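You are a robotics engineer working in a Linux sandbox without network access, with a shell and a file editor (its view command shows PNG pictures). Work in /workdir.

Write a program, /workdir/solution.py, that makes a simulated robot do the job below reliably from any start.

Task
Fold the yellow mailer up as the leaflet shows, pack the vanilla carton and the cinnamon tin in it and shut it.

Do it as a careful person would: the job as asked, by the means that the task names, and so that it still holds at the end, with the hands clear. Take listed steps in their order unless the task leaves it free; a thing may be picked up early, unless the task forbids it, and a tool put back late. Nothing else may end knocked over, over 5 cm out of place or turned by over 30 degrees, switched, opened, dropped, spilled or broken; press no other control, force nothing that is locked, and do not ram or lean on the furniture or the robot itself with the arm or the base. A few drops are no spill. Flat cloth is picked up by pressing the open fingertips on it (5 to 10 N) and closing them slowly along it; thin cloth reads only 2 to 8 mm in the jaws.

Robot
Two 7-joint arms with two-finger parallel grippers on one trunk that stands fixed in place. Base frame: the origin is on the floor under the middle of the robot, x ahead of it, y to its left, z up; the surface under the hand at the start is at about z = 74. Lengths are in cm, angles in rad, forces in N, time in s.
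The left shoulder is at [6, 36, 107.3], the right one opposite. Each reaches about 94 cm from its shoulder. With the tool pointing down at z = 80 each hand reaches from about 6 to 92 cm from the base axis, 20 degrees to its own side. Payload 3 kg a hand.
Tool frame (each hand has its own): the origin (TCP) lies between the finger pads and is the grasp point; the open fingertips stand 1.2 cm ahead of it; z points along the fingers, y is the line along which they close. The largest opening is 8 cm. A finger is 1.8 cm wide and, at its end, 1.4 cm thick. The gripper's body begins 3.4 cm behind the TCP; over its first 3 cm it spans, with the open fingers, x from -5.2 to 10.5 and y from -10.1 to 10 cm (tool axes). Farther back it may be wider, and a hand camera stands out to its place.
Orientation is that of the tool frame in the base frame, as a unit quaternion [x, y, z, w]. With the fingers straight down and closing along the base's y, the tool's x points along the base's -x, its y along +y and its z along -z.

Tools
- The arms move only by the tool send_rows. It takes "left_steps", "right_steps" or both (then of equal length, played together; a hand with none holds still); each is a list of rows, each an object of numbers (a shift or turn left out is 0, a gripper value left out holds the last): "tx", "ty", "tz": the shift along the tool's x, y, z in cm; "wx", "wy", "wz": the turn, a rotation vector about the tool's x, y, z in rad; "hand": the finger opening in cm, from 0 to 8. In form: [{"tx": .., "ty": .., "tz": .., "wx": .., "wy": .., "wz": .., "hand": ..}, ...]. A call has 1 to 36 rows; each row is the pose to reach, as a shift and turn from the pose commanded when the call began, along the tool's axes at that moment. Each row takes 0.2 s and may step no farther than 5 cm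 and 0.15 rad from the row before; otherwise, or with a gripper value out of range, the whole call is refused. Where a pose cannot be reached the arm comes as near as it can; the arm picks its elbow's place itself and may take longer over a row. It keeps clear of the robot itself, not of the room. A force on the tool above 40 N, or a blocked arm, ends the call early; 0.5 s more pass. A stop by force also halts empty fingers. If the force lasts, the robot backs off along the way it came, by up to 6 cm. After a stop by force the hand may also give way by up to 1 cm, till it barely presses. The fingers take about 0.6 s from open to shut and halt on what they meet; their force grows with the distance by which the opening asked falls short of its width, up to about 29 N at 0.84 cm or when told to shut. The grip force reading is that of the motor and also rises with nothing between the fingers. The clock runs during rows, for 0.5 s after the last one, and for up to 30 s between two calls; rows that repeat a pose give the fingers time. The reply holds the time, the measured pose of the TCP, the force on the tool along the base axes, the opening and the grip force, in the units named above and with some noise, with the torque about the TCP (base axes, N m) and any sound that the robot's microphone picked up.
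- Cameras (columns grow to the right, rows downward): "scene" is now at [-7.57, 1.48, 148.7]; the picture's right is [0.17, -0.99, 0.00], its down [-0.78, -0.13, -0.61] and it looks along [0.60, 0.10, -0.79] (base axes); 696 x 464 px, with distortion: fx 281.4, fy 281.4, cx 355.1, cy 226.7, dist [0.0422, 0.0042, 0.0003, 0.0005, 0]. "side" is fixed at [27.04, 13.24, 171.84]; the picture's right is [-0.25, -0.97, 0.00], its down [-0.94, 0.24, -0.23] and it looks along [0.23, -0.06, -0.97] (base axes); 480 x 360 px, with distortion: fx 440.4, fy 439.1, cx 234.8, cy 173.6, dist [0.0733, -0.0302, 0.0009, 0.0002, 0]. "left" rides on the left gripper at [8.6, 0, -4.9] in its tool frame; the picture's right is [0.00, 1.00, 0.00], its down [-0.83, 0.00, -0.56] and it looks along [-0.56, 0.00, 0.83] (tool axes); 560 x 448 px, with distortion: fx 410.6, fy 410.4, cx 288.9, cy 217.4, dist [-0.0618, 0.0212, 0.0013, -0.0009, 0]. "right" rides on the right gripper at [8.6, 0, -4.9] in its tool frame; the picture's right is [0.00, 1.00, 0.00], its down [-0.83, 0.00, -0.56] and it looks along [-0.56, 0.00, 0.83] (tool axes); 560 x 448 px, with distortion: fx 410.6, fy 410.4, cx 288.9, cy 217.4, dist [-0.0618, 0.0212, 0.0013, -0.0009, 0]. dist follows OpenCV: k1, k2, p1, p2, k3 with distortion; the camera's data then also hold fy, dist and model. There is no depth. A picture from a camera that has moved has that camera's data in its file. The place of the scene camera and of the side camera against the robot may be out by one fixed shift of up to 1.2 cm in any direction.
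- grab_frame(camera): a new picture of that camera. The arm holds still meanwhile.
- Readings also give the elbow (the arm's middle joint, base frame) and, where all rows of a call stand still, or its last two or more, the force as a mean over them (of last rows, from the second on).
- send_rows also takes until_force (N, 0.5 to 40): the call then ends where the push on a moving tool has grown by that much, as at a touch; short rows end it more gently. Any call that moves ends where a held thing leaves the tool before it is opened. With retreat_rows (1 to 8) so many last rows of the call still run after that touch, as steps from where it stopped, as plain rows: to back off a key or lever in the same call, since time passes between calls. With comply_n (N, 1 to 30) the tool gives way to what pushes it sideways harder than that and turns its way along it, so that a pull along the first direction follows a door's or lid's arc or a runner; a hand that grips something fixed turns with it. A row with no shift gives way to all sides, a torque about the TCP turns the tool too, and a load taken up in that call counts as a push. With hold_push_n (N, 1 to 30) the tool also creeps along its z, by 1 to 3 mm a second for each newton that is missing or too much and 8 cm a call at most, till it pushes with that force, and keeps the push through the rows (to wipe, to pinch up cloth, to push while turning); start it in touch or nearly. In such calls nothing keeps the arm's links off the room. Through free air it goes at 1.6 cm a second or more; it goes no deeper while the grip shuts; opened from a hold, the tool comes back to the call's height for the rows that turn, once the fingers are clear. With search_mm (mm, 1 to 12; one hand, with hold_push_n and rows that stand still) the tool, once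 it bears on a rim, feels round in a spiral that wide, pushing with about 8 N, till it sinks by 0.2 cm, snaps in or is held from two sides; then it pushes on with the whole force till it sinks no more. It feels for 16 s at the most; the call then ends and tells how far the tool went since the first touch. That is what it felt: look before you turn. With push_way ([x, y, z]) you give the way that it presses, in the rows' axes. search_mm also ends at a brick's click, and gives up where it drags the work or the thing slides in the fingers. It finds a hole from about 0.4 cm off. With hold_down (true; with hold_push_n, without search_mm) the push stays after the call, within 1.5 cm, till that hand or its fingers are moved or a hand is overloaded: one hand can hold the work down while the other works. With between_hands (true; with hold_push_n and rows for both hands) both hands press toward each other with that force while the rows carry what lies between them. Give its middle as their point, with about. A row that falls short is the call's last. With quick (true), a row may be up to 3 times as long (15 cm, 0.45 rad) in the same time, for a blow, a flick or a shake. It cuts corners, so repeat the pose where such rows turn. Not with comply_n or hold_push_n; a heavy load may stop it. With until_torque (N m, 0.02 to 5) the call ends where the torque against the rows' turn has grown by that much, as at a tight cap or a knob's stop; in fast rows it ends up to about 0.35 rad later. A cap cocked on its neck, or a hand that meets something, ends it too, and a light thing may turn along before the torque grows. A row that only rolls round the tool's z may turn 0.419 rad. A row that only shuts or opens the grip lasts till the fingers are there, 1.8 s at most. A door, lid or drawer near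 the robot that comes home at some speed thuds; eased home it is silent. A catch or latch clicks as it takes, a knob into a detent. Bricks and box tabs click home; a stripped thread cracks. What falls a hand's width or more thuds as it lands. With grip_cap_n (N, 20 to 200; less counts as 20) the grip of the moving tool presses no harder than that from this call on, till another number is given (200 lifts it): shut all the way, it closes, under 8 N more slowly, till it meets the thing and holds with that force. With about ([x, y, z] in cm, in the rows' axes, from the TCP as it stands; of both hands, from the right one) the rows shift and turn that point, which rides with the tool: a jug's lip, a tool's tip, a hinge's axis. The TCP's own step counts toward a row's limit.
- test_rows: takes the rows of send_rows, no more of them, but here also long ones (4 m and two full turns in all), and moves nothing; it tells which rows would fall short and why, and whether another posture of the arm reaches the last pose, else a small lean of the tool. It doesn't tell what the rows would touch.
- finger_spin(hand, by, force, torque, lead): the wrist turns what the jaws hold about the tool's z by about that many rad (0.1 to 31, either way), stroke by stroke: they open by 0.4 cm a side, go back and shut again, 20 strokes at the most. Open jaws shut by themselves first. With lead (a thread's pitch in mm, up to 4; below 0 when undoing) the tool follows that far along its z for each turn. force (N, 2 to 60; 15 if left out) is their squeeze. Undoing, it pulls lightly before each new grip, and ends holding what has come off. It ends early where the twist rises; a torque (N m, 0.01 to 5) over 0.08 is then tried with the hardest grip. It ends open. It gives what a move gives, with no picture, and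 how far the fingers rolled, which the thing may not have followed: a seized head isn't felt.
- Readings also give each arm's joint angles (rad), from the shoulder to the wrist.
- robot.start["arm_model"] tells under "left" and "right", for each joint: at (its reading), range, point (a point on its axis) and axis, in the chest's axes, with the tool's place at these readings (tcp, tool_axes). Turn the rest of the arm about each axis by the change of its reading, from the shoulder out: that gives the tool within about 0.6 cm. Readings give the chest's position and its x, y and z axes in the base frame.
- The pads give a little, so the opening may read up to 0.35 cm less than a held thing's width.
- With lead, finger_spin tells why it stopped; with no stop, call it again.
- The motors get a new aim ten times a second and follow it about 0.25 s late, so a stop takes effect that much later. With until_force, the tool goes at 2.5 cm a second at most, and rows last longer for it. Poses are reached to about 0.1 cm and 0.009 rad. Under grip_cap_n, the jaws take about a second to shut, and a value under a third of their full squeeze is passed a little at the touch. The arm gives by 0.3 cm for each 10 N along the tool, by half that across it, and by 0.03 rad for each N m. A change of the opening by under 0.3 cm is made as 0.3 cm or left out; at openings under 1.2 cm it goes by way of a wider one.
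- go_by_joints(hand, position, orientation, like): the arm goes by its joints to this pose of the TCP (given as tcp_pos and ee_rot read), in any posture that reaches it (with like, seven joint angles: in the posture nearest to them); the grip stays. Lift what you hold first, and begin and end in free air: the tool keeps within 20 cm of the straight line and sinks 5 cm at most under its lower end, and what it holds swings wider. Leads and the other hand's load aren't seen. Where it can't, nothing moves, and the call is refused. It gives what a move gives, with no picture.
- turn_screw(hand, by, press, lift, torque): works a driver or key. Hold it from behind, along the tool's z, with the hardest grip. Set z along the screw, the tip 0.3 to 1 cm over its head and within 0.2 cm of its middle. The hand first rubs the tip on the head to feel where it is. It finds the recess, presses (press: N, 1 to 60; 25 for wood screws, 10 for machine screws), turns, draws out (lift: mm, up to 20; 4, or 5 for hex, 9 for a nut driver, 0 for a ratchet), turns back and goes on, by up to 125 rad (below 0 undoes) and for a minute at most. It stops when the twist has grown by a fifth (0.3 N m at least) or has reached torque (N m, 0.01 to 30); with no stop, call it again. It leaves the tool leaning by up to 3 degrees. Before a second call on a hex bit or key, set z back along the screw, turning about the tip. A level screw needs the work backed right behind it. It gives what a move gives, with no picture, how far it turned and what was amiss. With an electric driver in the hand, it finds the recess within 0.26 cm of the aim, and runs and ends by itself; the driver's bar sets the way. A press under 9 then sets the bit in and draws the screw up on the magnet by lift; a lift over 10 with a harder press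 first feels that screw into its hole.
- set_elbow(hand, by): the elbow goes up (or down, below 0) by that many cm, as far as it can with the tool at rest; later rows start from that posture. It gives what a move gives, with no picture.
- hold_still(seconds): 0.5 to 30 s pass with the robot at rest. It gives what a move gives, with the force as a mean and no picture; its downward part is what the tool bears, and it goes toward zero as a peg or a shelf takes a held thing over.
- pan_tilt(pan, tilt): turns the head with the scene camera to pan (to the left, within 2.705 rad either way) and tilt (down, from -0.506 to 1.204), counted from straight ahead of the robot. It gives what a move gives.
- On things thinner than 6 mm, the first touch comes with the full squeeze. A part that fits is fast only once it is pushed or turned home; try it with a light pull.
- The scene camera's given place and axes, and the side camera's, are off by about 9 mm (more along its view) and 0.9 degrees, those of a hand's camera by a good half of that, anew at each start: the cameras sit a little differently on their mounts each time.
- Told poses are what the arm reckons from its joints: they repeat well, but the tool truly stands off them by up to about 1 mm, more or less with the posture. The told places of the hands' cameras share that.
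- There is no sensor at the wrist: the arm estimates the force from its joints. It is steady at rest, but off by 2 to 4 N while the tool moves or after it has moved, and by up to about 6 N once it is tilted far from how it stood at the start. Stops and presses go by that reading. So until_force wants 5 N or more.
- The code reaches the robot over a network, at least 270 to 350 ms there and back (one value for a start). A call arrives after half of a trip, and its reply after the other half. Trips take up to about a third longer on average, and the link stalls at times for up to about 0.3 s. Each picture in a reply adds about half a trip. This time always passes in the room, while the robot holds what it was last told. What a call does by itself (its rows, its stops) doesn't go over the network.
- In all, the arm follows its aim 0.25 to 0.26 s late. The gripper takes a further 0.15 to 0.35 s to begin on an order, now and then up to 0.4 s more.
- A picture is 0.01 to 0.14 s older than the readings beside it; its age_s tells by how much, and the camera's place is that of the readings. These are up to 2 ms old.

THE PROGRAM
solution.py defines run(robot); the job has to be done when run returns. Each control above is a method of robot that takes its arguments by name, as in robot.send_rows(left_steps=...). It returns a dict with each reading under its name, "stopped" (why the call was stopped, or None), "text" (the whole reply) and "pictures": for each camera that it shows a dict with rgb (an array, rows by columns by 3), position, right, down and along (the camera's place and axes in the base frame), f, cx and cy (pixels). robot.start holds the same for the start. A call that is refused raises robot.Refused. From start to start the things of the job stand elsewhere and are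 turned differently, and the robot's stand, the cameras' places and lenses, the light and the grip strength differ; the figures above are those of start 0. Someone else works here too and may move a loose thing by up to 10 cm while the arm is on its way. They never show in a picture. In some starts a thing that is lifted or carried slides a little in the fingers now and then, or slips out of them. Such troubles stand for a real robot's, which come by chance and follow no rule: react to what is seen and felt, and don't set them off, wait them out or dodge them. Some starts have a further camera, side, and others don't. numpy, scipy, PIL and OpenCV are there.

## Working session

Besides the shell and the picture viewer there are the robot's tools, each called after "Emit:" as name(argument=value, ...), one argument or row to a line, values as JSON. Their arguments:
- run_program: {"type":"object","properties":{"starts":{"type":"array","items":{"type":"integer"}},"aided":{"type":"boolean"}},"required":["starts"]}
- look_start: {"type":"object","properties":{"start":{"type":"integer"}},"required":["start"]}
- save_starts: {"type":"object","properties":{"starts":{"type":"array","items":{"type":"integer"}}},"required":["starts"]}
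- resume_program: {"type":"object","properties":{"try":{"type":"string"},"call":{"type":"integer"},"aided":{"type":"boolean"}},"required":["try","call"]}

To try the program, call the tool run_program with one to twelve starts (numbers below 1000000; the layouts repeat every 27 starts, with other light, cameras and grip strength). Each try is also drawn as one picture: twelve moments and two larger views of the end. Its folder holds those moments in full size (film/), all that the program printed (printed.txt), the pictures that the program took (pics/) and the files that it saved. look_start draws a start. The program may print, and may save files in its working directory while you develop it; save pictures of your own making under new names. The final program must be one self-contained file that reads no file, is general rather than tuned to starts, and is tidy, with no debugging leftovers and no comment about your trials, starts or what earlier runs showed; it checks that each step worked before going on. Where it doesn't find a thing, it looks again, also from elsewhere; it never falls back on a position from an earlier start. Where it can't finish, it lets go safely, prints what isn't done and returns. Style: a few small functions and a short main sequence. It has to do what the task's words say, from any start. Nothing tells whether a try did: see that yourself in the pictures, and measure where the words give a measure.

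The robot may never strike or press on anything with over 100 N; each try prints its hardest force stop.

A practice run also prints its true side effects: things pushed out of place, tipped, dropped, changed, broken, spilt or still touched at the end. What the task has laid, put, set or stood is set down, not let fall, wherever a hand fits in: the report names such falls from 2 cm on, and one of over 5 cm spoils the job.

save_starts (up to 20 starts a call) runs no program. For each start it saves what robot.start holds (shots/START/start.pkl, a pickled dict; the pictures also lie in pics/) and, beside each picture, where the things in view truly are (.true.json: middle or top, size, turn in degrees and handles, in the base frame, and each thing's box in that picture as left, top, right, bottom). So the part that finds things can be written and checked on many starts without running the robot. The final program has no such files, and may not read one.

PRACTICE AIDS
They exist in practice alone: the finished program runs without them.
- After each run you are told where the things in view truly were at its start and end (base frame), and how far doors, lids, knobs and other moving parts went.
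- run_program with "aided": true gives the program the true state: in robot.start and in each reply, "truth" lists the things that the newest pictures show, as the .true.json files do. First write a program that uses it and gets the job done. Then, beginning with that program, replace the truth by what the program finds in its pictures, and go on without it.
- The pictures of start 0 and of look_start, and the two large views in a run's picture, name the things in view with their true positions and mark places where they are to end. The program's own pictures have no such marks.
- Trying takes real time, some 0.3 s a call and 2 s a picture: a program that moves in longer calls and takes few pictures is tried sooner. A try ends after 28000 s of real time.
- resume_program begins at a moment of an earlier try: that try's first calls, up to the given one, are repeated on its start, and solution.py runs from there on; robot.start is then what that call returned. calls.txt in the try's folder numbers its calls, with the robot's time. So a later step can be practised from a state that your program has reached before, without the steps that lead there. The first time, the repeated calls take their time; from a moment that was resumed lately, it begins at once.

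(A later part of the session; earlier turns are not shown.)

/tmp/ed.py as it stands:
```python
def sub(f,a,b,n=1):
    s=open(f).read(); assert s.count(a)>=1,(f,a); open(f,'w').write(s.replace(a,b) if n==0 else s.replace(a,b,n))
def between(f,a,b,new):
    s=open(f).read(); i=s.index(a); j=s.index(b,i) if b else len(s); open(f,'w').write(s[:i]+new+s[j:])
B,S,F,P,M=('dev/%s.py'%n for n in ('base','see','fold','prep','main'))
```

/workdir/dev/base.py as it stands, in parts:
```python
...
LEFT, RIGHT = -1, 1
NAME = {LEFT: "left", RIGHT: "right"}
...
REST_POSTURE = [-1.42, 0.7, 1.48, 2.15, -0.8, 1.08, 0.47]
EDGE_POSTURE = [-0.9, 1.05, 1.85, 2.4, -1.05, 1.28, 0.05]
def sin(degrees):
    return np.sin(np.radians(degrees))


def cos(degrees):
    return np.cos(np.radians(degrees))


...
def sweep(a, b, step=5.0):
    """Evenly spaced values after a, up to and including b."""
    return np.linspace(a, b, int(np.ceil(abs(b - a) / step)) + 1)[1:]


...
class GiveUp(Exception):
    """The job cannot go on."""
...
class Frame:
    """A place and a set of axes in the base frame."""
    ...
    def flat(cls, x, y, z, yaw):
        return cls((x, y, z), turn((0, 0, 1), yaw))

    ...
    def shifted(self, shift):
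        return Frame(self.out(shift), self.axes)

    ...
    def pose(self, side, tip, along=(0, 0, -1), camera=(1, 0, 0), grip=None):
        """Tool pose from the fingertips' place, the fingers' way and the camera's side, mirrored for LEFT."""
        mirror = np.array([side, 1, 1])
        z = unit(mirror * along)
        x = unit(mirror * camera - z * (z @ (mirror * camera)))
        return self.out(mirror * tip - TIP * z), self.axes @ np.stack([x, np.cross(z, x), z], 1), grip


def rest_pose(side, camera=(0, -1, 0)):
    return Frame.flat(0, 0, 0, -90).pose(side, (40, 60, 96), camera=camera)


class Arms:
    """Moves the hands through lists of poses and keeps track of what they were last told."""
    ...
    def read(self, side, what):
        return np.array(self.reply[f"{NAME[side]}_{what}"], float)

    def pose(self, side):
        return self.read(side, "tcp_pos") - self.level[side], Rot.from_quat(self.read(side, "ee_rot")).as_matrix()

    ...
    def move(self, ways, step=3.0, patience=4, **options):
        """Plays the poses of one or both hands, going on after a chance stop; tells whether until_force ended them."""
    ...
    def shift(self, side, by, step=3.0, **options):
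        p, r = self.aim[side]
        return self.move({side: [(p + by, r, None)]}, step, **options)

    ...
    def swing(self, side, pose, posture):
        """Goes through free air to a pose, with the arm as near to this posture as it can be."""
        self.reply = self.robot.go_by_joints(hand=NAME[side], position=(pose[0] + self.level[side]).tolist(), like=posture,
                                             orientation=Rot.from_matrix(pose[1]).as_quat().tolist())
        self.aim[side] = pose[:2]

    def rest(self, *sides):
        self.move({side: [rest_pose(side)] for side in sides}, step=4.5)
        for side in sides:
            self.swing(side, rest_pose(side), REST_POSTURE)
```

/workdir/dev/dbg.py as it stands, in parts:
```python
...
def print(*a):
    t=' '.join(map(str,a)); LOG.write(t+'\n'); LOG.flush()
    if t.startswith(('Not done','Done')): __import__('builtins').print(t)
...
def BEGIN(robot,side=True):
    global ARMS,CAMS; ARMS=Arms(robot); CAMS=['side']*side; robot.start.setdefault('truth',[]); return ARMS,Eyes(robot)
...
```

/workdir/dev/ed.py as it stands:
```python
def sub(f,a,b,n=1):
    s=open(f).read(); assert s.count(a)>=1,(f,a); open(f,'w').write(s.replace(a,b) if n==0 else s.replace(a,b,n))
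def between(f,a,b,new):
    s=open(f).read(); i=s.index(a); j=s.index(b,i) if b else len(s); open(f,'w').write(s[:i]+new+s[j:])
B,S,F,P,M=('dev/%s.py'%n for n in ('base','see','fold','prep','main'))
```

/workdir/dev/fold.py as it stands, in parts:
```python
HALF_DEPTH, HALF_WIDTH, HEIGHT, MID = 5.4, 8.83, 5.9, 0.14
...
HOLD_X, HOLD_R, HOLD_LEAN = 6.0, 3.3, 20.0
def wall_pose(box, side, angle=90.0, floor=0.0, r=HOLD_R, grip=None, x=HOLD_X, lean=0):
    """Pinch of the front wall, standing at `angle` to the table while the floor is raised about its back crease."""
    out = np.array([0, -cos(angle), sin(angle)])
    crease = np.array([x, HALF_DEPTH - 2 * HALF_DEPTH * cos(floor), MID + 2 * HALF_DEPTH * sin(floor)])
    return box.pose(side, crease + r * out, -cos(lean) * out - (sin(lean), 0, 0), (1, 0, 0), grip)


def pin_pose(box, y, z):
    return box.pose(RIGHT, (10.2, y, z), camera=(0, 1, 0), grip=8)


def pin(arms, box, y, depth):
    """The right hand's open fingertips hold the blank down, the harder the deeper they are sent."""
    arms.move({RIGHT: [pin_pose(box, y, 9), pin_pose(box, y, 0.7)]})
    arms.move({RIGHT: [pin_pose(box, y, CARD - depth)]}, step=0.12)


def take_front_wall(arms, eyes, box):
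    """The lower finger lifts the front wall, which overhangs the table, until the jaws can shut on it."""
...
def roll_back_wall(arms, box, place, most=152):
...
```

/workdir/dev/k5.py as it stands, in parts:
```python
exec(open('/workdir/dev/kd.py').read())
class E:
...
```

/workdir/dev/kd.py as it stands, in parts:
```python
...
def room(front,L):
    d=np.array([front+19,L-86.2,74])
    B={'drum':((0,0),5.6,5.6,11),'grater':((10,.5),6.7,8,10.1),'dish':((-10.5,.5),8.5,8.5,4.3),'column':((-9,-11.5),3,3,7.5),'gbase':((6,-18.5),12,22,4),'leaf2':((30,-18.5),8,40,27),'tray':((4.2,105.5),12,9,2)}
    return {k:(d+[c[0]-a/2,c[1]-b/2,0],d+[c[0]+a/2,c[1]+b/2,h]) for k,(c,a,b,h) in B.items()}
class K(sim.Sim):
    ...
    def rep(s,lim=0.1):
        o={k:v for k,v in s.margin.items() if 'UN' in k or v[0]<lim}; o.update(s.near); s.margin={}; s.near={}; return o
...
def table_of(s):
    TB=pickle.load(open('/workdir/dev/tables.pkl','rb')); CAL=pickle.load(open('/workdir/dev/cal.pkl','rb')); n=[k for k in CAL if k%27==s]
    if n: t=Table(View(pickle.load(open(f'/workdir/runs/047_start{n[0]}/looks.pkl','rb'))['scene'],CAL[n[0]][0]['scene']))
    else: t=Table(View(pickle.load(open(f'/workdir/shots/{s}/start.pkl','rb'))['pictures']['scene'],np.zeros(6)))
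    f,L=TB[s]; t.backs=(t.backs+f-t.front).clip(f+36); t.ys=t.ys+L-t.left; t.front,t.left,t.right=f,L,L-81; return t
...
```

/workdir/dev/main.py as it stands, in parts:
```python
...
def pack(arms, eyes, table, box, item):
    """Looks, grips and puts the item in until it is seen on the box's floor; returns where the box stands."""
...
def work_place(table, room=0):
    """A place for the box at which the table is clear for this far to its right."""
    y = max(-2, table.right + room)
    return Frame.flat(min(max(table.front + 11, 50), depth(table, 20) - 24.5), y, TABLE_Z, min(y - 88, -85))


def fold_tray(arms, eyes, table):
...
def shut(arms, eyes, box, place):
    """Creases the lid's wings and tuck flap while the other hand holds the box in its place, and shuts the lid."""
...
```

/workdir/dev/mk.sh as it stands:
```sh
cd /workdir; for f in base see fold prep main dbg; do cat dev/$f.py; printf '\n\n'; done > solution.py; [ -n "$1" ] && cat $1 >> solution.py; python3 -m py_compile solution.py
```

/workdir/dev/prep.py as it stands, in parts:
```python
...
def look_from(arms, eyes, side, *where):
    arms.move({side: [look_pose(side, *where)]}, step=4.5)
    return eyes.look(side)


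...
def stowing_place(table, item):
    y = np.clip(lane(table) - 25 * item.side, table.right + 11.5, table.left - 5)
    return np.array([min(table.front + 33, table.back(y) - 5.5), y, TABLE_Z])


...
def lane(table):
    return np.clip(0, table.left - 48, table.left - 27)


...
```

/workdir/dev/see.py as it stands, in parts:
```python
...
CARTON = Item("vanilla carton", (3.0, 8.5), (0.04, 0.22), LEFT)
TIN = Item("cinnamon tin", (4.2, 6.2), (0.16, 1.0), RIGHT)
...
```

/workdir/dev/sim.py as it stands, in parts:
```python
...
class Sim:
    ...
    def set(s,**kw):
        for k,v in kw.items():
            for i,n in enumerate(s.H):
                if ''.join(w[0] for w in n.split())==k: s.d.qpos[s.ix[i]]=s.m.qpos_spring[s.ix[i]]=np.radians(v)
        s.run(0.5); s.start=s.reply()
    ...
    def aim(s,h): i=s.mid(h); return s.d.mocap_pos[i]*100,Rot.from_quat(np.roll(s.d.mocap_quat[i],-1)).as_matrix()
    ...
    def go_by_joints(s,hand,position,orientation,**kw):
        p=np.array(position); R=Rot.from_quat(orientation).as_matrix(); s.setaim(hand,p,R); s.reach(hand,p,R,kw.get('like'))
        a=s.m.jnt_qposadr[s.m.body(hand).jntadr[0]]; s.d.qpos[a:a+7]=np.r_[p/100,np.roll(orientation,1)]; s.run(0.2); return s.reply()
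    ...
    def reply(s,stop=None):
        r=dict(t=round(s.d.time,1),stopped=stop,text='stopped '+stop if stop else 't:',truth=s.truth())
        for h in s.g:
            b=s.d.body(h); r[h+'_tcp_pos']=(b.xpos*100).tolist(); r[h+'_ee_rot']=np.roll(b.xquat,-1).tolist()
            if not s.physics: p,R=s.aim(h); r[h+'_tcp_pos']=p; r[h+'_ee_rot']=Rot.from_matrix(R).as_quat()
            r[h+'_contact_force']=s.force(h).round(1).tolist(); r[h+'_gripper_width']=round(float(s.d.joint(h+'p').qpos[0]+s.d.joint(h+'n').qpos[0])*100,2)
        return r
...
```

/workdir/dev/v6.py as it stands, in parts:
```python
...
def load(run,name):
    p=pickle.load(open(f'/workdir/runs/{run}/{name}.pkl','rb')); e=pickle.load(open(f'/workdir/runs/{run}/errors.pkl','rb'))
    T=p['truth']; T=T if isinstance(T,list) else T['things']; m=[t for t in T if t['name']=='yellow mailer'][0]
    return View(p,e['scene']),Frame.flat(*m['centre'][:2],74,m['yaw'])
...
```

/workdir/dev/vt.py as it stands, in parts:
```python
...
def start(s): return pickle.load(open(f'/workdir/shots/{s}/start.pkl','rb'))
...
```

```bash
cd /workdir && cat > dev/k6.py <<'EOF'
exec(open('/workdir/dev/kd.py').read())
import builtins
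class E:
    def __init__(s): s.seen={}; s.errors={}
    def look(s,*a): return None
still_there=lambda *a:True; Arms.pinches=lambda *a:True
def DBG(tag,*a):
    if tag in ('pinned','shut','up','100','most','air','down'): builtins.print(tag,S.q['left'].round(2),S.rep(0.15),file=sys.stderr)
exec(os.environ.get('X',''))
for st in map(int,sys.argv[1:]):
    table=table_of(st); S=K(table); arms=Arms(S); eyes=E()
    with contextlib.redirect_stdout(io.StringIO()):
        arms.rest(LEFT,RIGHT); S.rep(); blank=Frame.flat(max(table.front+5.4,36),lane(table),74,-90)
        take_front_wall(arms,eyes,blank); roll_back_wall(arms,blank,work_place(table,43),143)
EOF
python3 dev/k6.py 0 20 2>&1 | cut -c1-150
```

```text
pinned [-0.81  0.69  1.79  2.97 -1.68  1.08  0.84] {'left': (0.07, 4)}
shut [-0.45  0.65  1.2   2.8  -2.01  0.97  0.94] {'left': (0.08, 4)}
up [-0.67  0.76  1.18  2.68 -1.44  0.7   0.21] {}
100 [-0.8   0.95  1.4   2.23 -0.78  1.21 -0.45] {}
most [-0.53  1.15  1.18  1.76 -0.66  1.49 -0.65] {}
air [-1.45  0.46  1.85  2.86 -2.1   0.8   0.72] {}
down [-0.9   0.67  1.09  2.63 -1.32  0.6  -0.13] {}
pinned [-0.65  0.69  1.64  2.84 -1.69  1.08  0.81] {}
shut [-0.38  0.75  1.17  2.68 -1.98  1.02  0.85] {}
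up [-0.59  0.89  1.18  2.54 -1.42  0.82  0.18] {}
100 [-0.66  1.04  1.37  2.07 -0.82  1.29 -0.42] {}
most [-0.4   1.24  1.19  1.55 -0.7   1.57 -0.64] {}
air [-0.55  0.51  1.3   2.49 -1.92  0.91  0.66] {}
down [-0.51  0.97  1.11  2.26 -1.3   0.87 -0.06] {}
```

```bash
cd /workdir && cat > dev/x3.py <<'EOF'
def run(robot):
    arms,eyes=BEGIN(robot); P=__import__('builtins').print
    J=lambda t,s=LEFT:P(t,arms.read(s,'joint angles').round(2).tolist(),arms.read(s,'elbow').round().tolist(),[l[:200] for l in arms.reply['text'].split('\n') if 'reach' in l or 'stopped' in l])
    if robot.start['left_tcp_pos'][0]<55:
        arms.move({side: [rest_pose(side)] for side in NAME}, step=4.5); J('rows'); J('rows',RIGHT)
        for side in (LEFT,RIGHT,LEFT,LEFT):
            try: arms.swing(side, rest_pose(side), REST_POSTURE); J('ok',side)
            except robot.Refused as e: P('refused',side,e)
        return
    arms.rest(LEFT,RIGHT); J('rest')
    box=Frame.flat(36,3.25,74,-90); pitch=60
    along, across = np.array([0, cos(pitch), -sin(pitch)]), np.array([0, sin(pitch), cos(pitch)])
    def lifting(angle, depth, gap, opening):
        rim = np.array([HOLD_X, -HALF_DEPTH - HEIGHT * cos(angle), MID + HEIGHT * sin(angle)])
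        return box.pose(LEFT, rim + depth * along + (opening / 2 - gap) * across, along, (1, 0, 0), opening)
    arms.swing(LEFT, wall_pose(box.shifted((0, 0, 20)), LEFT), EDGE_POSTURE); J('above')
    arms.move({LEFT: [lifting(0, -10, 0.7, 8)]}); J('l0')
    arms.move({LEFT: [lifting(0, 0, 0.7, 8), lifting(0, 2.8, 0.5, 8)]}, step=1.5); J('under')
    arms.move({LEFT: [lifting(a, 2.3, 0, 8 - a / 10) for a in sweep(0, pitch, 4)]}); J('near')
    arms.move({LEFT: [wall_pose(box, LEFT, a) for a in sweep(pitch, 90)]}); J('up')
EOF
sh dev/mk.sh dev/x3.py
```

```text
(no output)
```

Emit:
run_program(
  starts=[81,94],
)

```text
start 81: the program ran to its end; ended at 22 s after 8 calls; force stops 0; side effects: none; picture: runs/060_start81/film.png
truly, at the start (base frame, cm): yellow mailer middle [48.8, 6.6, 74.1], turned -48.0 degrees; vanilla carton middle [51.8, 36.4, 74.8], turned 83.0 degrees; yellow mailer inside top [49.1, 6.9, 74.3], turned -48.0 degrees; cinnamon tin middle [51.8, -21.0, 74.8], turned 1.0 degrees; grater housing middle [57.5, -34.0, 79.0], turned -90.0 degrees; yellow mailer left lid wing middle [54.5, 25.1, 74.1], turned to 0.0 degrees (shut 90.0, open 0.0); yellow mailer tuck flap middle [66.9, 23.0, 74.1], turned to -0.0 degrees (shut 90.0, open 0.0); leaflet middle [84.6, 21.4, 87.3], turned -97.0 degrees; yellow mailer right inner wall middle [61.0, -7.0, 74.1], turned to 0.0 degrees (shut 90.0, open 0.0); shredding drum middle [47.5, -34.5, 79.5], turned -90.0 degrees; yellow mailer lid middle [61.1, 17.7, 74.1], turned to -0.0 degrees (shut 90.0, open 0.0); yellow mailer right wall top middle [58.9, -4.6, 74.1], turned to 0.0 degrees (shut 90.0, open 0.0); yellow mailer right front ear middle [49.9, -6.9, 74.1], turned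 to -0.0 degrees (shut 90.0, open 0.0); yellow mailer right outer wall middle [56.7, -2.1, 74.1], turned to -0.0 degrees (shut 90.0, open 0.0); yellow mailer left back ear middle [47.6, 20.2, 74.1], turned to 0.0 degrees (shut 90.0, open 0.0); yellow mailer back wall middle [55.0, 12.2, 74.1], turned to -0.0 degrees (shut 90.0, open 0.0)
truly, at the end (base frame, cm): yellow mailer middle [48.8, 6.6, 74.1], turned -48.0 degrees; vanilla carton middle [51.8, 36.4, 74.8], turned 83.0 degrees; yellow mailer inside top [49.1, 6.9, 74.3], turned -48.0 degrees; cinnamon tin middle [51.8, -21.0, 74.8], turned 1.0 degrees; yellow mailer left front ear middle [35.4, 9.2, 74.1], turned to -0.0 degrees (shut 90.0, open 0.0); yellow mailer left wall top middle [38.7, 17.8, 74.1], turned to 0.0 degrees (shut 90.0, open 0.0); yellow mailer left outer wall middle [40.9, 15.4, 74.1], turned to -0.0 degrees (shut 90.0, open 0.0); yellow mailer left inner wall middle [36.5, 20.2, 74.1], turned to 0.0 degrees (shut 90.0, open 0.0); yellow mailer front wall middle [42.6, 1.1, 74.1], turned to 0.0 degrees (shut 90.0, open 0.0); grater housing middle [57.5, -34.0, 79.0], turned -90.0 degrees; yellow mailer left back ear middle [47.6, 20.2, 74.1], turned to 0.0 degrees (shut 90.0, open 0.0); shredding drum middle [47.5, -34.5, 79.5], turned -90.0 degrees; yellow mailer back wall middle [55.0, 12.2, 74.1], turned to -0.0 degrees (shut 90.0, open 0.0); yellow mailer right front ear middle [49.9, -6.9, 74.1], turned to -0.0 degrees (shut 90.0, open 0.0); leaflet middle [77.4, -53.0, 87.3], turned -90.0 degrees; grater base middle [53.5, -53.0, 76.0], turned -90.0 degrees
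truly, parts that move: yellow mailer left lid wing turns from 90 (shut) to 0 (open) degrees: 0 at the start, 0 to 0 on the way, 0 at the end; yellow mailer tuck flap turns from 90 (shut) to 0 (open) degrees: -0 at the start, -0 to -0 on the way, -0 at the end; yellow mailer right inner wall turns from 90 (shut) to 0 (open) degrees: 0 at the start, 0 to 0 on the way, 0 at the end; yellow mailer lid turns from 90 (shut) to 0 (open) degrees: -0 at the start, -0 to -0 on the way, -0 at the end; yellow mailer right wall top turns from 90 (shut) to 0 (open) degrees: 0 at the start, 0 to 0 on the way, 0 at the end; yellow mailer right front ear turns from 90 (shut) to 0 (open) degrees: -0 at the start, -0 to -0 on the way, -0 at the end; yellow mailer right outer wall turns from 90 (shut) to 0 (open) degrees: -0 at the start, -0 to -0 on the way, -0 at the end; yellow mailer left back ear turns from 90 (shut) to 0 (open) degrees: 0 at the start, 0 to 0 on the way, 0 at the end
rest [-1.42, 0.65, 1.45, 2.16, -0.76, 1.05, 0.45] [17.0, 54.0, 132.0] []
above [-1.11, 1.1, 1.98, 2.68, -1.01, 1.32, 0.02] [25.0, 56.0, 124.0] []
l0 [-1.4, 0.22, 2.46, 2.96, -1.48, 0.59, 0.85] [11.0, 36.0, 140.0] []
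under [-1.56, -0.48, 2.53, 2.6, -2.14, 0.22, 1.62] [10.0, 16.0, 132.0] []
near [-1.42, -0.32, 2.33, 2.69, -1.94, 0.21, 1.31] [10.0, 20.0, 136.0] []
up [-1.64, -0.65, 2.27, 2.36, -2.12, -0.57, 1.38] [14.0, 13.0, 129.0] []

start 94: the program ran to its end; ended at 12 s after 5 calls; force stops 0; side effects: none; picture: runs/060_start94/film.png
truly, at the start (base frame, cm): yellow mailer middle [60.3, 8.0, 74.1], turned 134.0 degrees; vanilla carton middle [76.7, 20.5, 74.8], turned -155.0 degrees; yellow mailer inside top [60.0, 7.7, 74.3], turned 134.0 degrees; cinnamon tin middle [68.3, -32.4, 74.8], turned -90.0 degrees; yellow mailer left lid wing middle [55.3, -10.6, 74.1], turned to 0.0 degrees (shut 90.0, open 0.0); yellow mailer right front ear middle [58.6, 21.5, 74.1], turned to -0.0 degrees (shut 90.0, open 0.0); yellow mailer tuck flap middle [42.9, -9.0, 74.1], turned to -0.0 degrees (shut 90.0, open 0.0); yellow mailer right inner wall middle [47.5, 21.1, 74.1], turned to 0.0 degrees (shut 90.0, open 0.0); yellow mailer right wall top middle [49.8, 18.8, 74.1], turned to 0.0 degrees (shut 90.0, open 0.0); yellow mailer right outer wall middle [52.1, 16.5, 74.1], turned to -0.0 degrees (shut 90.0, open 0.0); yellow mailer lid middle [48.5, -3.5, 74.1], turned to -0.0 degrees (shut 90.0, open 0.0); yellow mailer left back ear middle [62.0, -5.5, 74.1], turned to 0.0 degrees (shut 90.0, open 0.0); hinge pin middle [65.7, 46.5, 74.8], turned -90.0 degrees; yellow mailer front wall middle [66.3, 13.8, 74.1], turned to 0.0 degrees (shut 90.0, open 0.0); yellow mailer right back ear middle [46.8, 10.1, 74.1], turned to 0.0 degrees (shut 90.0, open 0.0); shredding drum middle [62.5, -49.5, 79.5], turned -90.0 degrees
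truly, at the end (base frame, cm): yellow mailer middle [60.3, 8.0, 74.1], turned 134.0 degrees; vanilla carton middle [76.7, 20.5, 74.8], turned -155.0 degrees; yellow mailer inside top [60.0, 7.7, 74.3], turned 134.0 degrees; cinnamon tin middle [68.3, -32.4, 74.8], turned -90.0 degrees; shredding drum middle [62.5, -49.5, 79.5], turned -90.0 degrees; hinge pin middle [65.7, 46.5, 74.8], turned -90.0 degrees; grater housing middle [72.5, -49.0, 79.0], turned -90.0 degrees; yellow dish middle [52.0, -49.0, 76.1], turned -90.0 degrees; heat dial middle [75.5, 43.5, 74.8], turned -90.0 degrees; drip tray middle [66.7, 56.0, 75.0], turned -90.0 degrees; grater column middle [53.5, -61.0, 77.7], turned -90.0 degrees; yellow mailer right front ear middle [58.6, 21.5, 74.1], turned to -0.0 degrees (shut 90.0, open 0.0); yellow mailer right inner wall middle [47.5, 21.1, 74.1], turned to 0.0 degrees (shut 90.0, open 0.0); yellow mailer right wall top middle [49.8, 18.8, 74.1], turned to 0.0 degrees (shut 90.0, open 0.0); yellow mailer right outer wall middle [52.1, 16.5, 74.1], turned to -0.0 degrees (shut 90.0, open 0.0); overflow ring middle [82.0, 53.5, 74.5], turned -90.0 degrees
truly, parts that move: yellow mailer left lid wing turns from 90 (shut) to 0 (open) degrees: 0 at the start, 0 to 0 on the way, 0 at the end; yellow mailer right front ear turns from 90 (shut) to 0 (open) degrees: -0 at the start, -0 to -0 on the way, -0 at the end; yellow mailer tuck flap turns from 90 (shut) to 0 (open) degrees: -0 at the start, -0 to -0 on the way, -0 at the end; yellow mailer right inner wall turns from 90 (shut) to 0 (open) degrees: 0 at the start, 0 to 0 on the way, 0 at the end; yellow mailer right wall top turns from 90 (shut) to 0 (open) degrees: 0 at the start, 0 to 0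 on the way, 0 at the end; yellow mailer right outer wall turns from 90 (shut) to 0 (open) degrees: -0 at the start, -0 to -0 on the way, -0 at the end; yellow mailer lid turns from 90 (shut) to 0 (open) degrees: -0 at the start, -0 to -0 on the way, -0 at the end; yellow mailer left back ear turns from 90 (shut) to 0 (open) degrees: 0 at the start, 0 to 0 on the way, 0 at the end
rows [-0.02, 0.1, -0.05, 2.21, 0.01, 0.82, -0.08] [18.0, 37.0, 138.0] []
rows [0.01, 0.1, -0.08, 2.21, 0.01, 0.83, -0.08] [17.0, -37.0, 138.0] []
refused -1 it found no way there; nothing moved
ok [-1.42, 0.65, 1.46, 2.16, -0.76, 1.05, 0.45] [17.0, -54.0, 132.0] []
ok [-1.43, 0.64, 1.46, 2.16, -0.76, 1.04, 0.45] [17.0, 54.0, 132.0] []
ok [-1.43, 0.64, 1.46, 2.16, -0.76, 1.04, 0.45] [17.0, 54.0, 132.0] []
```

```bash
cd /workdir && cat > dev/x3.py <<'EOF'
def run(robot):
    arms,eyes=BEGIN(robot); P=__import__('builtins').print
    J=lambda t,s=LEFT:P(t,arms.read(s,'joint angles').round(2).tolist(),arms.read(s,'elbow').round().tolist(),[l[:200] for l in arms.reply['text'].split('\n') if 'reach' in l or 'stopped' in l])
    pitch=60
    along, across = np.array([0, cos(pitch), -sin(pitch)]), np.array([0, sin(pitch), cos(pitch)])
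    def lifting(angle, depth, gap, opening):
        rim = np.array([HOLD_X, -HALF_DEPTH - HEIGHT * cos(angle), MID + HEIGHT * sin(angle)])
        return box.pose(LEFT, rim + depth * along + (opening / 2 - gap) * across, along, (1, 0, 0), opening)
    for x,post in ((36,EDGE_POSTURE),(36.8,EDGE_POSTURE),(36,[-0.7,1.3,1.7,2.6,-1.3,1.4,0.05])):
        arms.rest(LEFT,RIGHT); box=Frame.flat(x,3.25,74,-90); P(x)
        arms.swing(LEFT, wall_pose(box.shifted((0, 0, 16)), LEFT), post); J('above')
        arms.move({LEFT: [lifting(0, -2.5, 0.7, 8)]}); J('l0')
        arms.move({LEFT: [lifting(0, 0, 0.7, 8), lifting(0, 2.8, 0.5, 8)]}, step=1.5)
        arms.move({LEFT: [lifting(a, 2.3, 0, 8 - a / 10) for a in sweep(0, pitch, 4)]}); J('near')
        arms.move({LEFT: [wall_pose(box, LEFT, a) for a in sweep(pitch, 90)]}); J('up')
        arms.move({LEFT: [wall_pose(box, LEFT, np.interp(f, (0, 60, 110, 150), (90, 100, 112, 128)), f) for f in sweep(0,143)]}); J('most')
        arms.shift(LEFT,(0,0,10))
EOF
sh dev/mk.sh dev/x3.py
```

```text
(no output)
```

Emit:
run_program(
  starts=[81],
)

```text
start 81: the program ran to its end; ended at 69 s after 30 calls; force stops 0; side effects: none; picture: runs/061_start81/film.png
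truly, at the start (base frame, cm): yellow mailer middle [48.8, 6.6, 74.1], turned -48.0 degrees; vanilla carton middle [51.8, 36.4, 74.8], turned 83.0 degrees; yellow mailer inside top [49.1, 6.9, 74.3], turned -48.0 degrees; cinnamon tin middle [51.8, -21.0, 74.8], turned 1.0 degrees; grater housing middle [57.5, -34.0, 79.0], turned -90.0 degrees; yellow mailer left lid wing middle [54.5, 25.1, 74.1], turned to 0.0 degrees (shut 90.0, open 0.0); yellow mailer tuck flap middle [66.9, 23.0, 74.1], turned to -0.0 degrees (shut 90.0, open 0.0); leaflet middle [84.6, 21.4, 87.3], turned -97.0 degrees; yellow mailer right inner wall middle [61.0, -7.0, 74.1], turned to 0.0 degrees (shut 90.0, open 0.0); shredding drum middle [47.5, -34.5, 79.5], turned -90.0 degrees; yellow mailer lid middle [61.1, 17.7, 74.1], turned to -0.0 degrees (shut 90.0, open 0.0); yellow mailer right wall top middle [58.9, -4.6, 74.1], turned to 0.0 degrees (shut 90.0, open 0.0); yellow mailer right front ear middle [49.9, -6.9, 74.1], turned to -0.0 degrees (shut 90.0, open 0.0); yellow mailer right outer wall middle [56.7, -2.1, 74.1], turned to -0.0 degrees (shut 90.0, open 0.0); yellow mailer left back ear middle [47.6, 20.2, 74.1], turned to 0.0 degrees (shut 90.0, open 0.0); yellow mailer back wall middle [55.0, 12.2, 74.1], turned to -0.0 degrees (shut 90.0, open 0.0)
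truly, at the end (base frame, cm): yellow mailer middle [48.8, 6.6, 74.1], turned -48.0 degrees; vanilla carton middle [51.8, 36.4, 74.8], turned 83.0 degrees; yellow mailer inside top [49.1, 6.9, 74.3], turned -48.0 degrees; cinnamon tin middle [51.8, -21.0, 74.8], turned 1.0 degrees; yellow mailer left front ear middle [35.4, 9.2, 74.1], turned to -0.0 degrees (shut 90.0, open 0.0); yellow mailer left wall top middle [38.7, 17.8, 74.1], turned to 0.0 degrees (shut 90.0, open 0.0); yellow mailer left outer wall middle [40.9, 15.4, 74.1], turned to -0.0 degrees (shut 90.0, open 0.0); yellow mailer left inner wall middle [36.5, 20.2, 74.1], turned to 0.0 degrees (shut 90.0, open 0.0); yellow mailer front wall middle [42.6, 1.1, 74.1], turned to 0.0 degrees (shut 90.0, open 0.0); grater housing middle [57.5, -34.0, 79.0], turned -90.0 degrees; yellow mailer left back ear middle [47.6, 20.2, 74.1], turned to 0.0 degrees (shut 90.0, open 0.0); shredding drum middle [47.5, -34.5, 79.5], turned -90.0 degrees; yellow mailer back wall middle [55.0, 12.2, 74.1], turned to -0.0 degrees (shut 90.0, open 0.0); leaflet middle [77.4, -53.0, 87.3], turned -90.0 degrees; yellow mailer right front ear middle [49.9, -6.9, 74.1], turned to -0.0 degrees (shut 90.0, open 0.0); grater base middle [53.5, -53.0, 76.0], turned -90.0 degrees
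truly, parts that move: yellow mailer left lid wing turns from 90 (shut) to 0 (open) degrees: 0 at the start, 0 to 0 on the way, 0 at the end; yellow mailer tuck flap turns from 90 (shut) to 0 (open) degrees: -0 at the start, -0 to -0 on the way, -0 at the end; yellow mailer right inner wall turns from 90 (shut) to 0 (open) degrees: 0 at the start, 0 to 0 on the way, 0 at the end; yellow mailer lid turns from 90 (shut) to 0 (open) degrees: -0 at the start, -0 to -0 on the way, -0 at the end; yellow mailer right wall top turns from 90 (shut) to 0 (open) degrees: 0 at the start, 0 to 0 on the way, 0 at the end; yellow mailer right front ear turns from 90 (shut) to 0 (open) degrees: -0 at the start, -0 to -0 on the way, -0 at the end; yellow mailer right outer wall turns from 90 (shut) to 0 (open) degrees: -0 at the start, -0 to -0 on the way, -0 at the end; yellow mailer left back ear turns from 90 (shut) to 0 (open) degrees: 0 at the start, 0 to 0 on the way, 0 at the end
36
above [-1.01, 1.3, 1.83, 2.69, -1.22, 1.43, 0.12] [29.0, 57.0, 118.0] []
l0 [-1.25, -0.28, 2.25, 2.76, -1.87, 0.24, 1.32] [8.0, 21.0, 136.0] []
near [-1.31, -0.37, 2.23, 2.67, -2.0, 0.16, 1.4] [8.0, 19.0, 135.0] []
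up [-1.64, -0.65, 2.28, 2.36, -2.13, -0.58, 1.38] [14.0, 13.0, 129.0] []
most [-2.14, -0.44, 2.85, 2.21, -2.83, -0.57, 2.03] [19.0, 20.0, 133.0] ['left hand out of reach, approached as far as the arm can: row 5 (row 5: joint 3, 5, 6 at its end (1 is at the shoulder); short by 0.3 cm and 0.017 rad)']
36.8
above [-1.01, 1.3, 1.82, 2.68, -1.23, 1.44, 0.1] [29.0, 57.0, 118.0] []
l0 [-1.25, -0.31, 2.22, 2.74, -1.89, 0.21, 1.33] [8.0, 20.0, 136.0] []
near [-1.32, -0.39, 2.22, 2.66, -2.01, 0.13, 1.41] [8.0, 18.0, 135.0] []
up [-1.68, -0.65, 2.3, 2.34, -2.15, -0.57, 1.39] [15.0, 13.0, 129.0] []
most [-2.16, -0.46, 2.86, 2.19, -2.83, -0.57, 2.02] [20.0, 20.0, 132.0] ['left hand out of reach, approached as far as the arm can: row 5 (row 5: joint 3, 5, 6 at its end (1 is at the shoulder); short by 0.7 cm and 0.017 rad)']
36
above [-0.98, 1.42, 1.82, 2.69, -1.28, 1.53, 0.15] [30.0, 57.0, 114.0] []
l0 [-1.26, -0.28, 2.25, 2.76, -1.86, 0.24, 1.31] [8.0, 21.0, 136.0] []
near [-1.3, -0.37, 2.22, 2.68, -1.97, 0.16, 1.37] [8.0, 19.0, 135.0] []
up [-1.64, -0.65, 2.28, 2.36, -2.13, -0.57, 1.38] [14.0, 13.0, 129.0] []
most [-2.15, -0.44, 2.86, 2.21, -2.84, -0.57, 2.04] [19.0, 20.0, 133.0] ['left hand out of reach, approached as far as the arm can: row 5 (row 5: joint 3, 5, 6 at its end (1 is at the shoulder); short by 0.3 cm and 0.017 rad)']
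```

```bash
cd /workdir && cat > dev/x3.py <<'EOF'
def run(robot):
    arms,eyes=BEGIN(robot); P=__import__('builtins').print
    J=lambda t,s=LEFT:P(t,arms.read(s,'joint angles').round(1).tolist(),arms.read(s,'elbow').round().tolist(),[l[50:150] for l in arms.reply['text'].split('\n') if 'reach' in l or 'stopped' in l])
    pitch=60
    along, across = np.array([0, cos(pitch), -sin(pitch)]), np.array([0, sin(pitch), cos(pitch)])
    def lifting(angle, depth, gap, opening):
        rim = np.array([HOLD_X, -HALF_DEPTH - HEIGHT * cos(angle), MID + HEIGHT * sin(angle)])
        return box.pose(LEFT, rim + depth * along + (opening / 2 - gap) * across, along, (1, 0, 0), opening)
    def el(by): arms.reply=robot.set_elbow(hand='left',by=by); J('el%d'%by)
    for x,y in ((38.9,3.25),(38,3.25),(37,-2),(36,3.25)):
        arms.rest(LEFT,RIGHT); box=Frame.flat(x,y,74+6*(x>36),-90) if 0 else Frame.flat(x,y,74,-90); P(x,y)
        arms.swing(LEFT, wall_pose(box.shifted((0, 0, 16)), LEFT), EDGE_POSTURE)
        if x==36:
            for t in (.5,.7,.85):
                a,b=wall_pose(box.shifted((0, 0, 16)), LEFT),lifting(0, -2.5, 0.7, 8)
                arms.move({LEFT:[(a[0]+t*(b[0]-a[0]),a[1]@Rot.from_rotvec(t*Rot.from_matrix(a[1].T@b[1]).as_rotvec()).as_matrix(),8)]}); J(t)
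        arms.move({LEFT: [lifting(0, -2.5, 0.7, 8)]}); J('l0')
        arms.move({LEFT: [lifting(0, 0, 0.7, 8), lifting(0, 2.8, 0.5, 8)]}, step=1.5)
        arms.move({LEFT: [lifting(a, 2.3, 0, 8 - a / 10) for a in sweep(0, pitch, 4)]}); J('near')
        if x==36: el(30); el(-15)
        arms.move({LEFT: [wall_pose(box, LEFT, a) for a in sweep(pitch, 90)]}); J('up')
        if x==36:
            el(30)
            arms.move({LEFT: [wall_pose(box, LEFT, np.interp(f, (0, 60, 110, 150), (90, 100, 112, 128)), f) for f in sweep(0,143)]}); J('most')
        arms.shift(LEFT,(0,0,10))
EOF
sh dev/mk.sh dev/x3.py
```

```text
(no output)
```

Emit:
run_program(
  starts=[81],
)

```text
start 81: the program ran to its end; ended at 90 s after 43 calls; force stops 0; side effects: none; picture: runs/062_start81/film.png
truly, at the start (base frame, cm): yellow mailer middle [48.8, 6.6, 74.1], turned -48.0 degrees; vanilla carton middle [51.8, 36.4, 74.8], turned 83.0 degrees; yellow mailer inside top [49.1, 6.9, 74.3], turned -48.0 degrees; cinnamon tin middle [51.8, -21.0, 74.8], turned 1.0 degrees; grater housing middle [57.5, -34.0, 79.0], turned -90.0 degrees; yellow mailer left lid wing middle [54.5, 25.1, 74.1], turned to 0.0 degrees (shut 90.0, open 0.0); yellow mailer tuck flap middle [66.9, 23.0, 74.1], turned to -0.0 degrees (shut 90.0, open 0.0); leaflet middle [84.6, 21.4, 87.3], turned -97.0 degrees; yellow mailer right inner wall middle [61.0, -7.0, 74.1], turned to 0.0 degrees (shut 90.0, open 0.0); shredding drum middle [47.5, -34.5, 79.5], turned -90.0 degrees; yellow mailer lid middle [61.1, 17.7, 74.1], turned to -0.0 degrees (shut 90.0, open 0.0); yellow mailer right wall top middle [58.9, -4.6, 74.1], turned to 0.0 degrees (shut 90.0, open 0.0); yellow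 mailer right front ear middle [49.9, -6.9, 74.1], turned to -0.0 degrees (shut 90.0, open 0.0); yellow mailer right outer wall middle [56.7, -2.1, 74.1], turned to -0.0 degrees (shut 90.0, open 0.0); yellow mailer left back ear middle [47.6, 20.2, 74.1], turned to 0.0 degrees (shut 90.0, open 0.0); yellow mailer back wall middle [55.0, 12.2, 74.1], turned to -0.0 degrees (shut 90.0, open 0.0)
truly, at the end (base frame, cm): yellow mailer middle [48.8, 6.6, 74.1], turned -48.0 degrees; vanilla carton middle [51.8, 36.4, 74.8], turned 83.0 degrees; yellow mailer inside top [49.1, 6.9, 74.3], turned -48.0 degrees; cinnamon tin middle [51.8, -21.0, 74.8], turned 1.0 degrees; yellow mailer left front ear middle [35.4, 9.2, 74.1], turned to -0.0 degrees (shut 90.0, open 0.0); yellow mailer left wall top middle [38.7, 17.8, 74.1], turned to 0.0 degrees (shut 90.0, open 0.0); yellow mailer left outer wall middle [40.9, 15.4, 74.1], turned to -0.0 degrees (shut 90.0, open 0.0); yellow mailer left inner wall middle [36.5, 20.2, 74.1], turned to 0.0 degrees (shut 90.0, open 0.0); yellow mailer front wall middle [42.6, 1.1, 74.1], turned to 0.0 degrees (shut 90.0, open 0.0); grater housing middle [57.5, -34.0, 79.0], turned -90.0 degrees; yellow mailer left back ear middle [47.6, 20.2, 74.1], turned to 0.0 degrees (shut 90.0, open 0.0); shredding drum middle [47.5, -34.5, 79.5], turned -90.0 degrees; yellow mailer back wall middle [55.0, 12.2, 74.1], turned to -0.0 degrees (shut 90.0, open 0.0); leaflet middle [77.4, -53.0, 87.3], turned -90.0 degrees; yellow mailer right front ear middle [49.9, -6.9, 74.1], turned to -0.0 degrees (shut 90.0, open 0.0); grater base middle [53.5, -53.0, 76.0], turned -90.0 degrees
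truly, parts that move: yellow mailer left lid wing turns from 90 (shut) to 0 (open) degrees: 0 at the start, 0 to 0 on the way, 0 at the end; yellow mailer tuck flap turns from 90 (shut) to 0 (open) degrees: -0 at the start, -0 to -0 on the way, -0 at the end; yellow mailer right inner wall turns from 90 (shut) to 0 (open) degrees: 0 at the start, 0 to 0 on the way, 0 at the end; yellow mailer lid turns from 90 (shut) to 0 (open) degrees: -0 at the start, -0 to -0 on the way, -0 at the end; yellow mailer right wall top turns from 90 (shut) to 0 (open) degrees: 0 at the start, 0 to 0 on the way, 0 at the end; yellow mailer right front ear turns from 90 (shut) to 0 (open) degrees: -0 at the start, -0 to -0 on the way, -0 at the end; yellow mailer right outer wall turns from 90 (shut) to 0 (open) degrees: -0 at the start, -0 to -0 on the way, -0 at the end; yellow mailer left back ear turns from 90 (shut) to 0 (open) degrees: 0 at the start, 0 to 0 on the way, 0 at the end
38.9 3.25
l0 [-0.5, 0.6, 1.3, 2.8, -2.0, 1.0, 0.9] [28.0, 39.0, 131.0] []
near [-0.5, 0.6, 1.2, 2.7, -2.0, 0.9, 0.8] [28.0, 40.0, 131.0] []
up [-0.7, 0.8, 1.2, 2.6, -1.4, 0.7, 0.1] [30.0, 45.0, 127.0] []
38 3.25
l0 [-1.3, -0.3, 2.2, 2.7, -1.9, 0.2, 1.4] [8.0, 20.0, 136.0] []
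near [-1.4, -0.4, 2.2, 2.6, -2.0, 0.1, 1.4] [9.0, 18.0, 134.0] []
up [-1.7, -0.7, 2.3, 2.3, -2.2, -0.6, 1.4] [16.0, 14.0, 129.0] []
37 -2
l0 [-0.4, 1.0, 1.3, 2.7, -2.0, 1.3, 0.8] [35.0, 40.0, 123.0] []
near [-0.4, 1.0, 1.3, 2.7, -2.0, 1.3, 0.8] [34.0, 41.0, 123.0] []
up [-0.6, 1.2, 1.3, 2.5, -1.6, 1.1, 0.3] [35.0, 47.0, 118.0] []
36 3.25
0.5 [-1.3, 0.3, 2.1, 2.9, -1.2, 0.5, 0.3] [14.0, 39.0, 139.0] []
0.7 [-1.3, 0.0, 2.1, 2.9, -1.4, 0.3, 0.6] [12.0, 31.0, 139.0] []
0.85 [-1.2, -0.1, 2.1, 2.8, -1.7, 0.2, 1.0] [10.0, 25.0, 138.0] []
l0 [-1.2, -0.3, 2.2, 2.8, -1.9, 0.2, 1.3] [8.0, 21.0, 136.0] []
near [-1.3, -0.4, 2.2, 2.7, -2.0, 0.2, 1.4] [8.0, 19.0, 135.0] []
el30 [-1.4, -0.3, 2.3, 2.7, -2.0, 0.2, 1.3] [10.0, 20.0, 136.0] ['rm can: row 1']
el-15 [-1.1, -0.6, 2.1, 2.5, -2.4, -0.1, 2.0] [2.0, 14.0, 131.0] ['rm can: row 1']
up [-1.7, -0.6, 2.4, 2.3, -2.3, -0.5, 1.5] [16.0, 15.0, 130.0] []
el30 [-1.9, -0.5, 2.6, 2.3, -2.4, -0.5, 1.7] [17.0, 16.0, 131.0] ['rm can: row 1']
most [-2.2, -0.4, 2.9, 2.2, -2.8, -0.6, 2.0] [19.0, 20.0, 132.0] ['rm can: row 5 (row 5: joint 3, 5, 6 at its end (1 is at the shoulder); short by 0.3 cm and 0.017 rad']
```

```bash
cd /workdir && python3 - <<'EOF'
exec(open('dev/ed.py').read())
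between(F,"    above = wall_pose(box.shifted((0, 0, 20)), LEFT)","    pin(arms, box, -2, 0.75)","""    p, r, _ = ready = lifting(0, -2.5, 0.7, 8)
    way_in = [wall_pose(box.shifted((8, 0, 16)), LEFT), (p + box.axes @ (8, 0, 0), r, 8), ready]
    arms.swing(LEFT, way_in[0], EDGE_POSTURE)
    arms.move({LEFT: way_in[1:]})
    arms.move({RIGHT: [rest_pose(RIGHT, (1, 0, 0)), pin_pose(box, -2, 16)]})
""")
between(F,"    arms.move({LEFT: [lifting(pitch, -5, 4, 8), above]}","    return False","""    arms.move({LEFT: [lifting(pitch, -3, 4, 8)]}, step=1.5)
    arms.move({RIGHT: [pin_pose(box, -2, 16), rest_pose(RIGHT, (1, 0, 0))]})
    arms.move({LEFT: way_in[:1]})
    arms.rest(LEFT, RIGHT)
""")
between(B,"    def swing(self, side, pose, posture):","\n    def rest(",'''    def swing(self, side, pose, posture):
        """Goes through free air to a pose, with the arm as near to this posture as it can be."""
        for _ in range(5):
            try:
                self.reply = self.robot.go_by_joints(
                    hand=NAME[side], position=(pose[0] + self.level[side]).tolist(),
                    orientation=Rot.from_matrix(pose[1]).as_quat().tolist(), like=posture)
                self.aim[side] = pose[:2]
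                return
            except self.robot.Refused:
                self.shift(side, (0, 0, 3))
        raise GiveUp(f"the {NAME[side]} arm finds no way to its posture")
''')
EOF
cat > dev/k5.py <<'EOF'
exec(open('/workdir/dev/kd.py').read())
class E:
    def __init__(s): s.seen={}; s.errors={}
    def look(s,*a): return None
def DBG(tag,*a):
    r=S.rep(0.2); r={k:v for k,v in r.items() if k not in NAME.values() or v[0]<0.08 or v[1]==4}
    if tag in '135 170 180 pressed out squeezed loose seated'.split(): r.pop('hands',0)
    if r: log.append(f'{tag}{r}'.replace("'",'').replace(' ',''))
exec(os.environ.get('X',''))
for st in map(int,sys.argv[1:]):
    table=table_of(st); S=K(table); arms=Arms(S); eyes=E(); log=[]; IN=set()
    for it in (TIN,CARTON):
        p=stowing_place(table,it); h=np.array([it.size[1]/2,it.size[0]/2,0]); S.room[it.name[:3]]=(p-h,p+h+[0,0,1.7])
    bring_to_edge=lambda a,e,t:Frame.flat(max(t.front+HALF_DEPTH,36),lane(t),74,-90); holds=lambda a,i:True; require=lambda *a:0
    still_there=lambda *a:True; Arms.pinches=lambda *a:True; find_box=lambda e,n:n; looks_shut=lambda *a:1
    def lies_in(e,b,i): r=i in IN; IN.add(i); return r
    def find_item(arms,eyes,table,item,k=None):
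        o=stowing_place(table,item); look_from(arms,eyes,item.side,o,0,25); S.room.pop(item.name[:3]); return Frame.flat(*o,-90)
    with contextlib.redirect_stdout(io.StringIO()):
        arms.rest(LEFT,RIGHT); S.rep()
        box=fold_tray(arms,eyes,table)
        for item in (CARTON, TIN): pack(arms, eyes, table, box, item)
        shut(arms,eyes,box,box)
    print(st,table.front,table.left,'lane',lane(table).round(),box.origin[:2].round(),*log,flush=True)
EOF
python3 -c "
import pickle; TB=pickle.load(open('/workdir/dev/tables.pkl','rb')); print({k:(float(a),float(b)) for k,(a,b) in TB.items()})"; for s in 0 20 10 1 8; do python3 dev/k5.py $s & done; wait
```

```text
{0: (28.5, 51.7), 1: (33.5, 26.7), 2: (33.5, 31.7), 3: (38.5, 31.7), 4: (33.5, 26.7), 5: (43.5, 46.7), 6: (33.5, 41.7), 7: (38.5, 41.7), 8: (38.5, 26.7), 9: (38.5, 41.7), 10: (43.5, 46.7), 11: (33.5, 36.7), 12: (43.5, 36.7), 13: (43.5, 36.7), 14: (33.5, 36.7), 15: (33.5, 31.7), 16: (33.5, 36.7), 17: (38.5, 41.7), 18: (33.5, 41.7), 19: (38.5, 36.7), 20: (33.5, 31.7), 21: (33.5, 36.7), 22: (38.5, 31.7), 23: (33.5, 36.7), 24: (33.5, 26.7), 25: (38.5, 36.7), 26: (38.5, 36.7)}
8 38.5 26.7 lane -0.0 [50. -2.]
10 43.5 46.7 lane 0.0 [54.  5.]
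20 33.5 31.7 lane 0.0 [50. -2.] ear0{van:0.9} behind{cin:0.8} left{cin:0.3}
1 33.5 26.7 lane -0.0 [50. -2.] ear0{van:0.6} behind{cin:0.9} left{cin:0.3}
0 28.5 51.7 lane 4.0 [46. 10.] pinned{left:(0.19,4)} air{left:(0.18,4)} down{left:(0.18,4)} ear0{left:(0.13,4)} handed{right:(0.15,4)} behind{leaflet:-0.1} pushed{leaflet:0.5} ear0{left:(0.11,4)} press{right:(0.05,2)} off{right:(0.06,2)}
```

```bash
cd /workdir && ls runs/058_start100/pics | grep png | tail -36 | head -14 | tr '\n' ' '; grep -c . runs/058_start100/calls.txt; grep -E "grab" runs/058_start100/calls.txt | tail -30 | head -8; for s in 83 84 85 86 88 89 91 100 104 107; do echo $s $(grep -E " back err| handed err| out err" runs/058_start$s/log.txt | awk '{print $2,$4}' | tr '\n' ' ') $(grep " raised" runs/058_start$s/log.txt | tail -1 | sed 's/.* L / L /') n=$(grep -c squeezed runs/058_start$s/log.txt); done; grep touch runs/058_start100/log.txt
```

```text
229_side.png 234_side.png 243_side.png 245_side.png 247_side.png 249_side.png 251_side.png 254_side.png 259_side.png 268_side.png 281_side.png 284_side.png 293_side.png 295_side.png 307
217 444.5 s grab_frame
220 449.4 s grab_frame
224 456.9 s grab_frame
233 476.2 s grab_frame
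244 504.8 s grab_frame
247 514.7 s grab_frame
255 535.6 s grab_frame
257 539.1 s grab_frame
83 back 0.00 handed -0.10 handed -0.10 out 0.00 handed -0.10 back -0.10 out -0.10 L 4,2,-2 0.0 R 1,-2,-1 0.29 n=4
84 back -0.10 handed -0.10 handed -0.20 out -0.10 handed -0.20 back -0.30 out -0.20 L -2,0,4 0.0 R 1,-2,2 0.28 n=6
85 back -0.10 handed -0.10 handed -0.20 out -0.10 handed -0.20 back -0.50 out -0.20 L 0,0,1 0.0 R 1,-3,0 0.29 n=4
86 back -0.30 handed -0.20 handed -0.20 out 0.01 handed -0.10 back -0.20 out -0.20 L 0,5,-1 0.0 R 0,-3,1 0.29 n=6
88 back -0.40 handed -0.40 handed -0.40 out -0.18 handed -0.30 back -0.40 out -0.20 L 1,2,0 0.0 R 1,-2,1 0.3 n=2
89 back -0.30 handed -0.30 handed -0.30 out -0.20 handed -0.30 back -0.50 out -0.30 L 4,2,-1 0.0 R -2,-3,0 0.28 n=8
91 back -0.30 handed -0.30 handed -0.20 out -0.14 handed -0.20 back -0.40 out -0.20 L -1,3,1 0.0 R 0,-1,2 0.29 n=5
100 back -0.40 handed -0.40 handed -0.40 out -0.30 handed -0.40 back -0.70 out -0.50 L -2,7,4 0.0 R 0,-4,5 0.3 n=8
104 back 0.00 handed 0.00 handed -0.00 out 0.00 handed 0.00 back -0.40 out 0.00 L 0,-1,0 0.0 R 0,-1,2 0.3 n=3
107 back -0.10 handed -0.20 handed -0.20 out -0.20 handed -0.30 back -0.50 out -0.30 L 0,4,1 0.0 R 0,-3,1 0.29 n=1
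touch -1 0.02
touch 1 0.02
```

```bash
cd /workdir && python3 - <<'EOF'
import cv2,numpy as np,glob
ims=[]
for n in (243,245,247,249,295):
    im=cv2.imread(f'runs/058_start100/pics/{n}_side.png'); ims.append(im)
print(ims[0].shape)
cv2.imwrite('/tmp/a.png',np.hstack([cv2.resize(i[60:300,120:380],None,fx=1.5,fy=1.5) for i in ims[:4]]))
EOF
ls runs/058_start100/film runs/058_start100/pics | grep -v json | tail -22 | tr '\n' ' '
```

```text
(360, 480, 3)
297_side.png 299_side.png 301_side.png 303_side.png 305_side.png 307_side.png 309_side.png 311_side.png 314_side.png 316_side.png 318_side.png 320_side.png 322_side.png 324_side.png 326_side.png 328_side.png 330_side.png 332_side.png 334_side.png 336_side.png 340_side.png 344_side.png 
```

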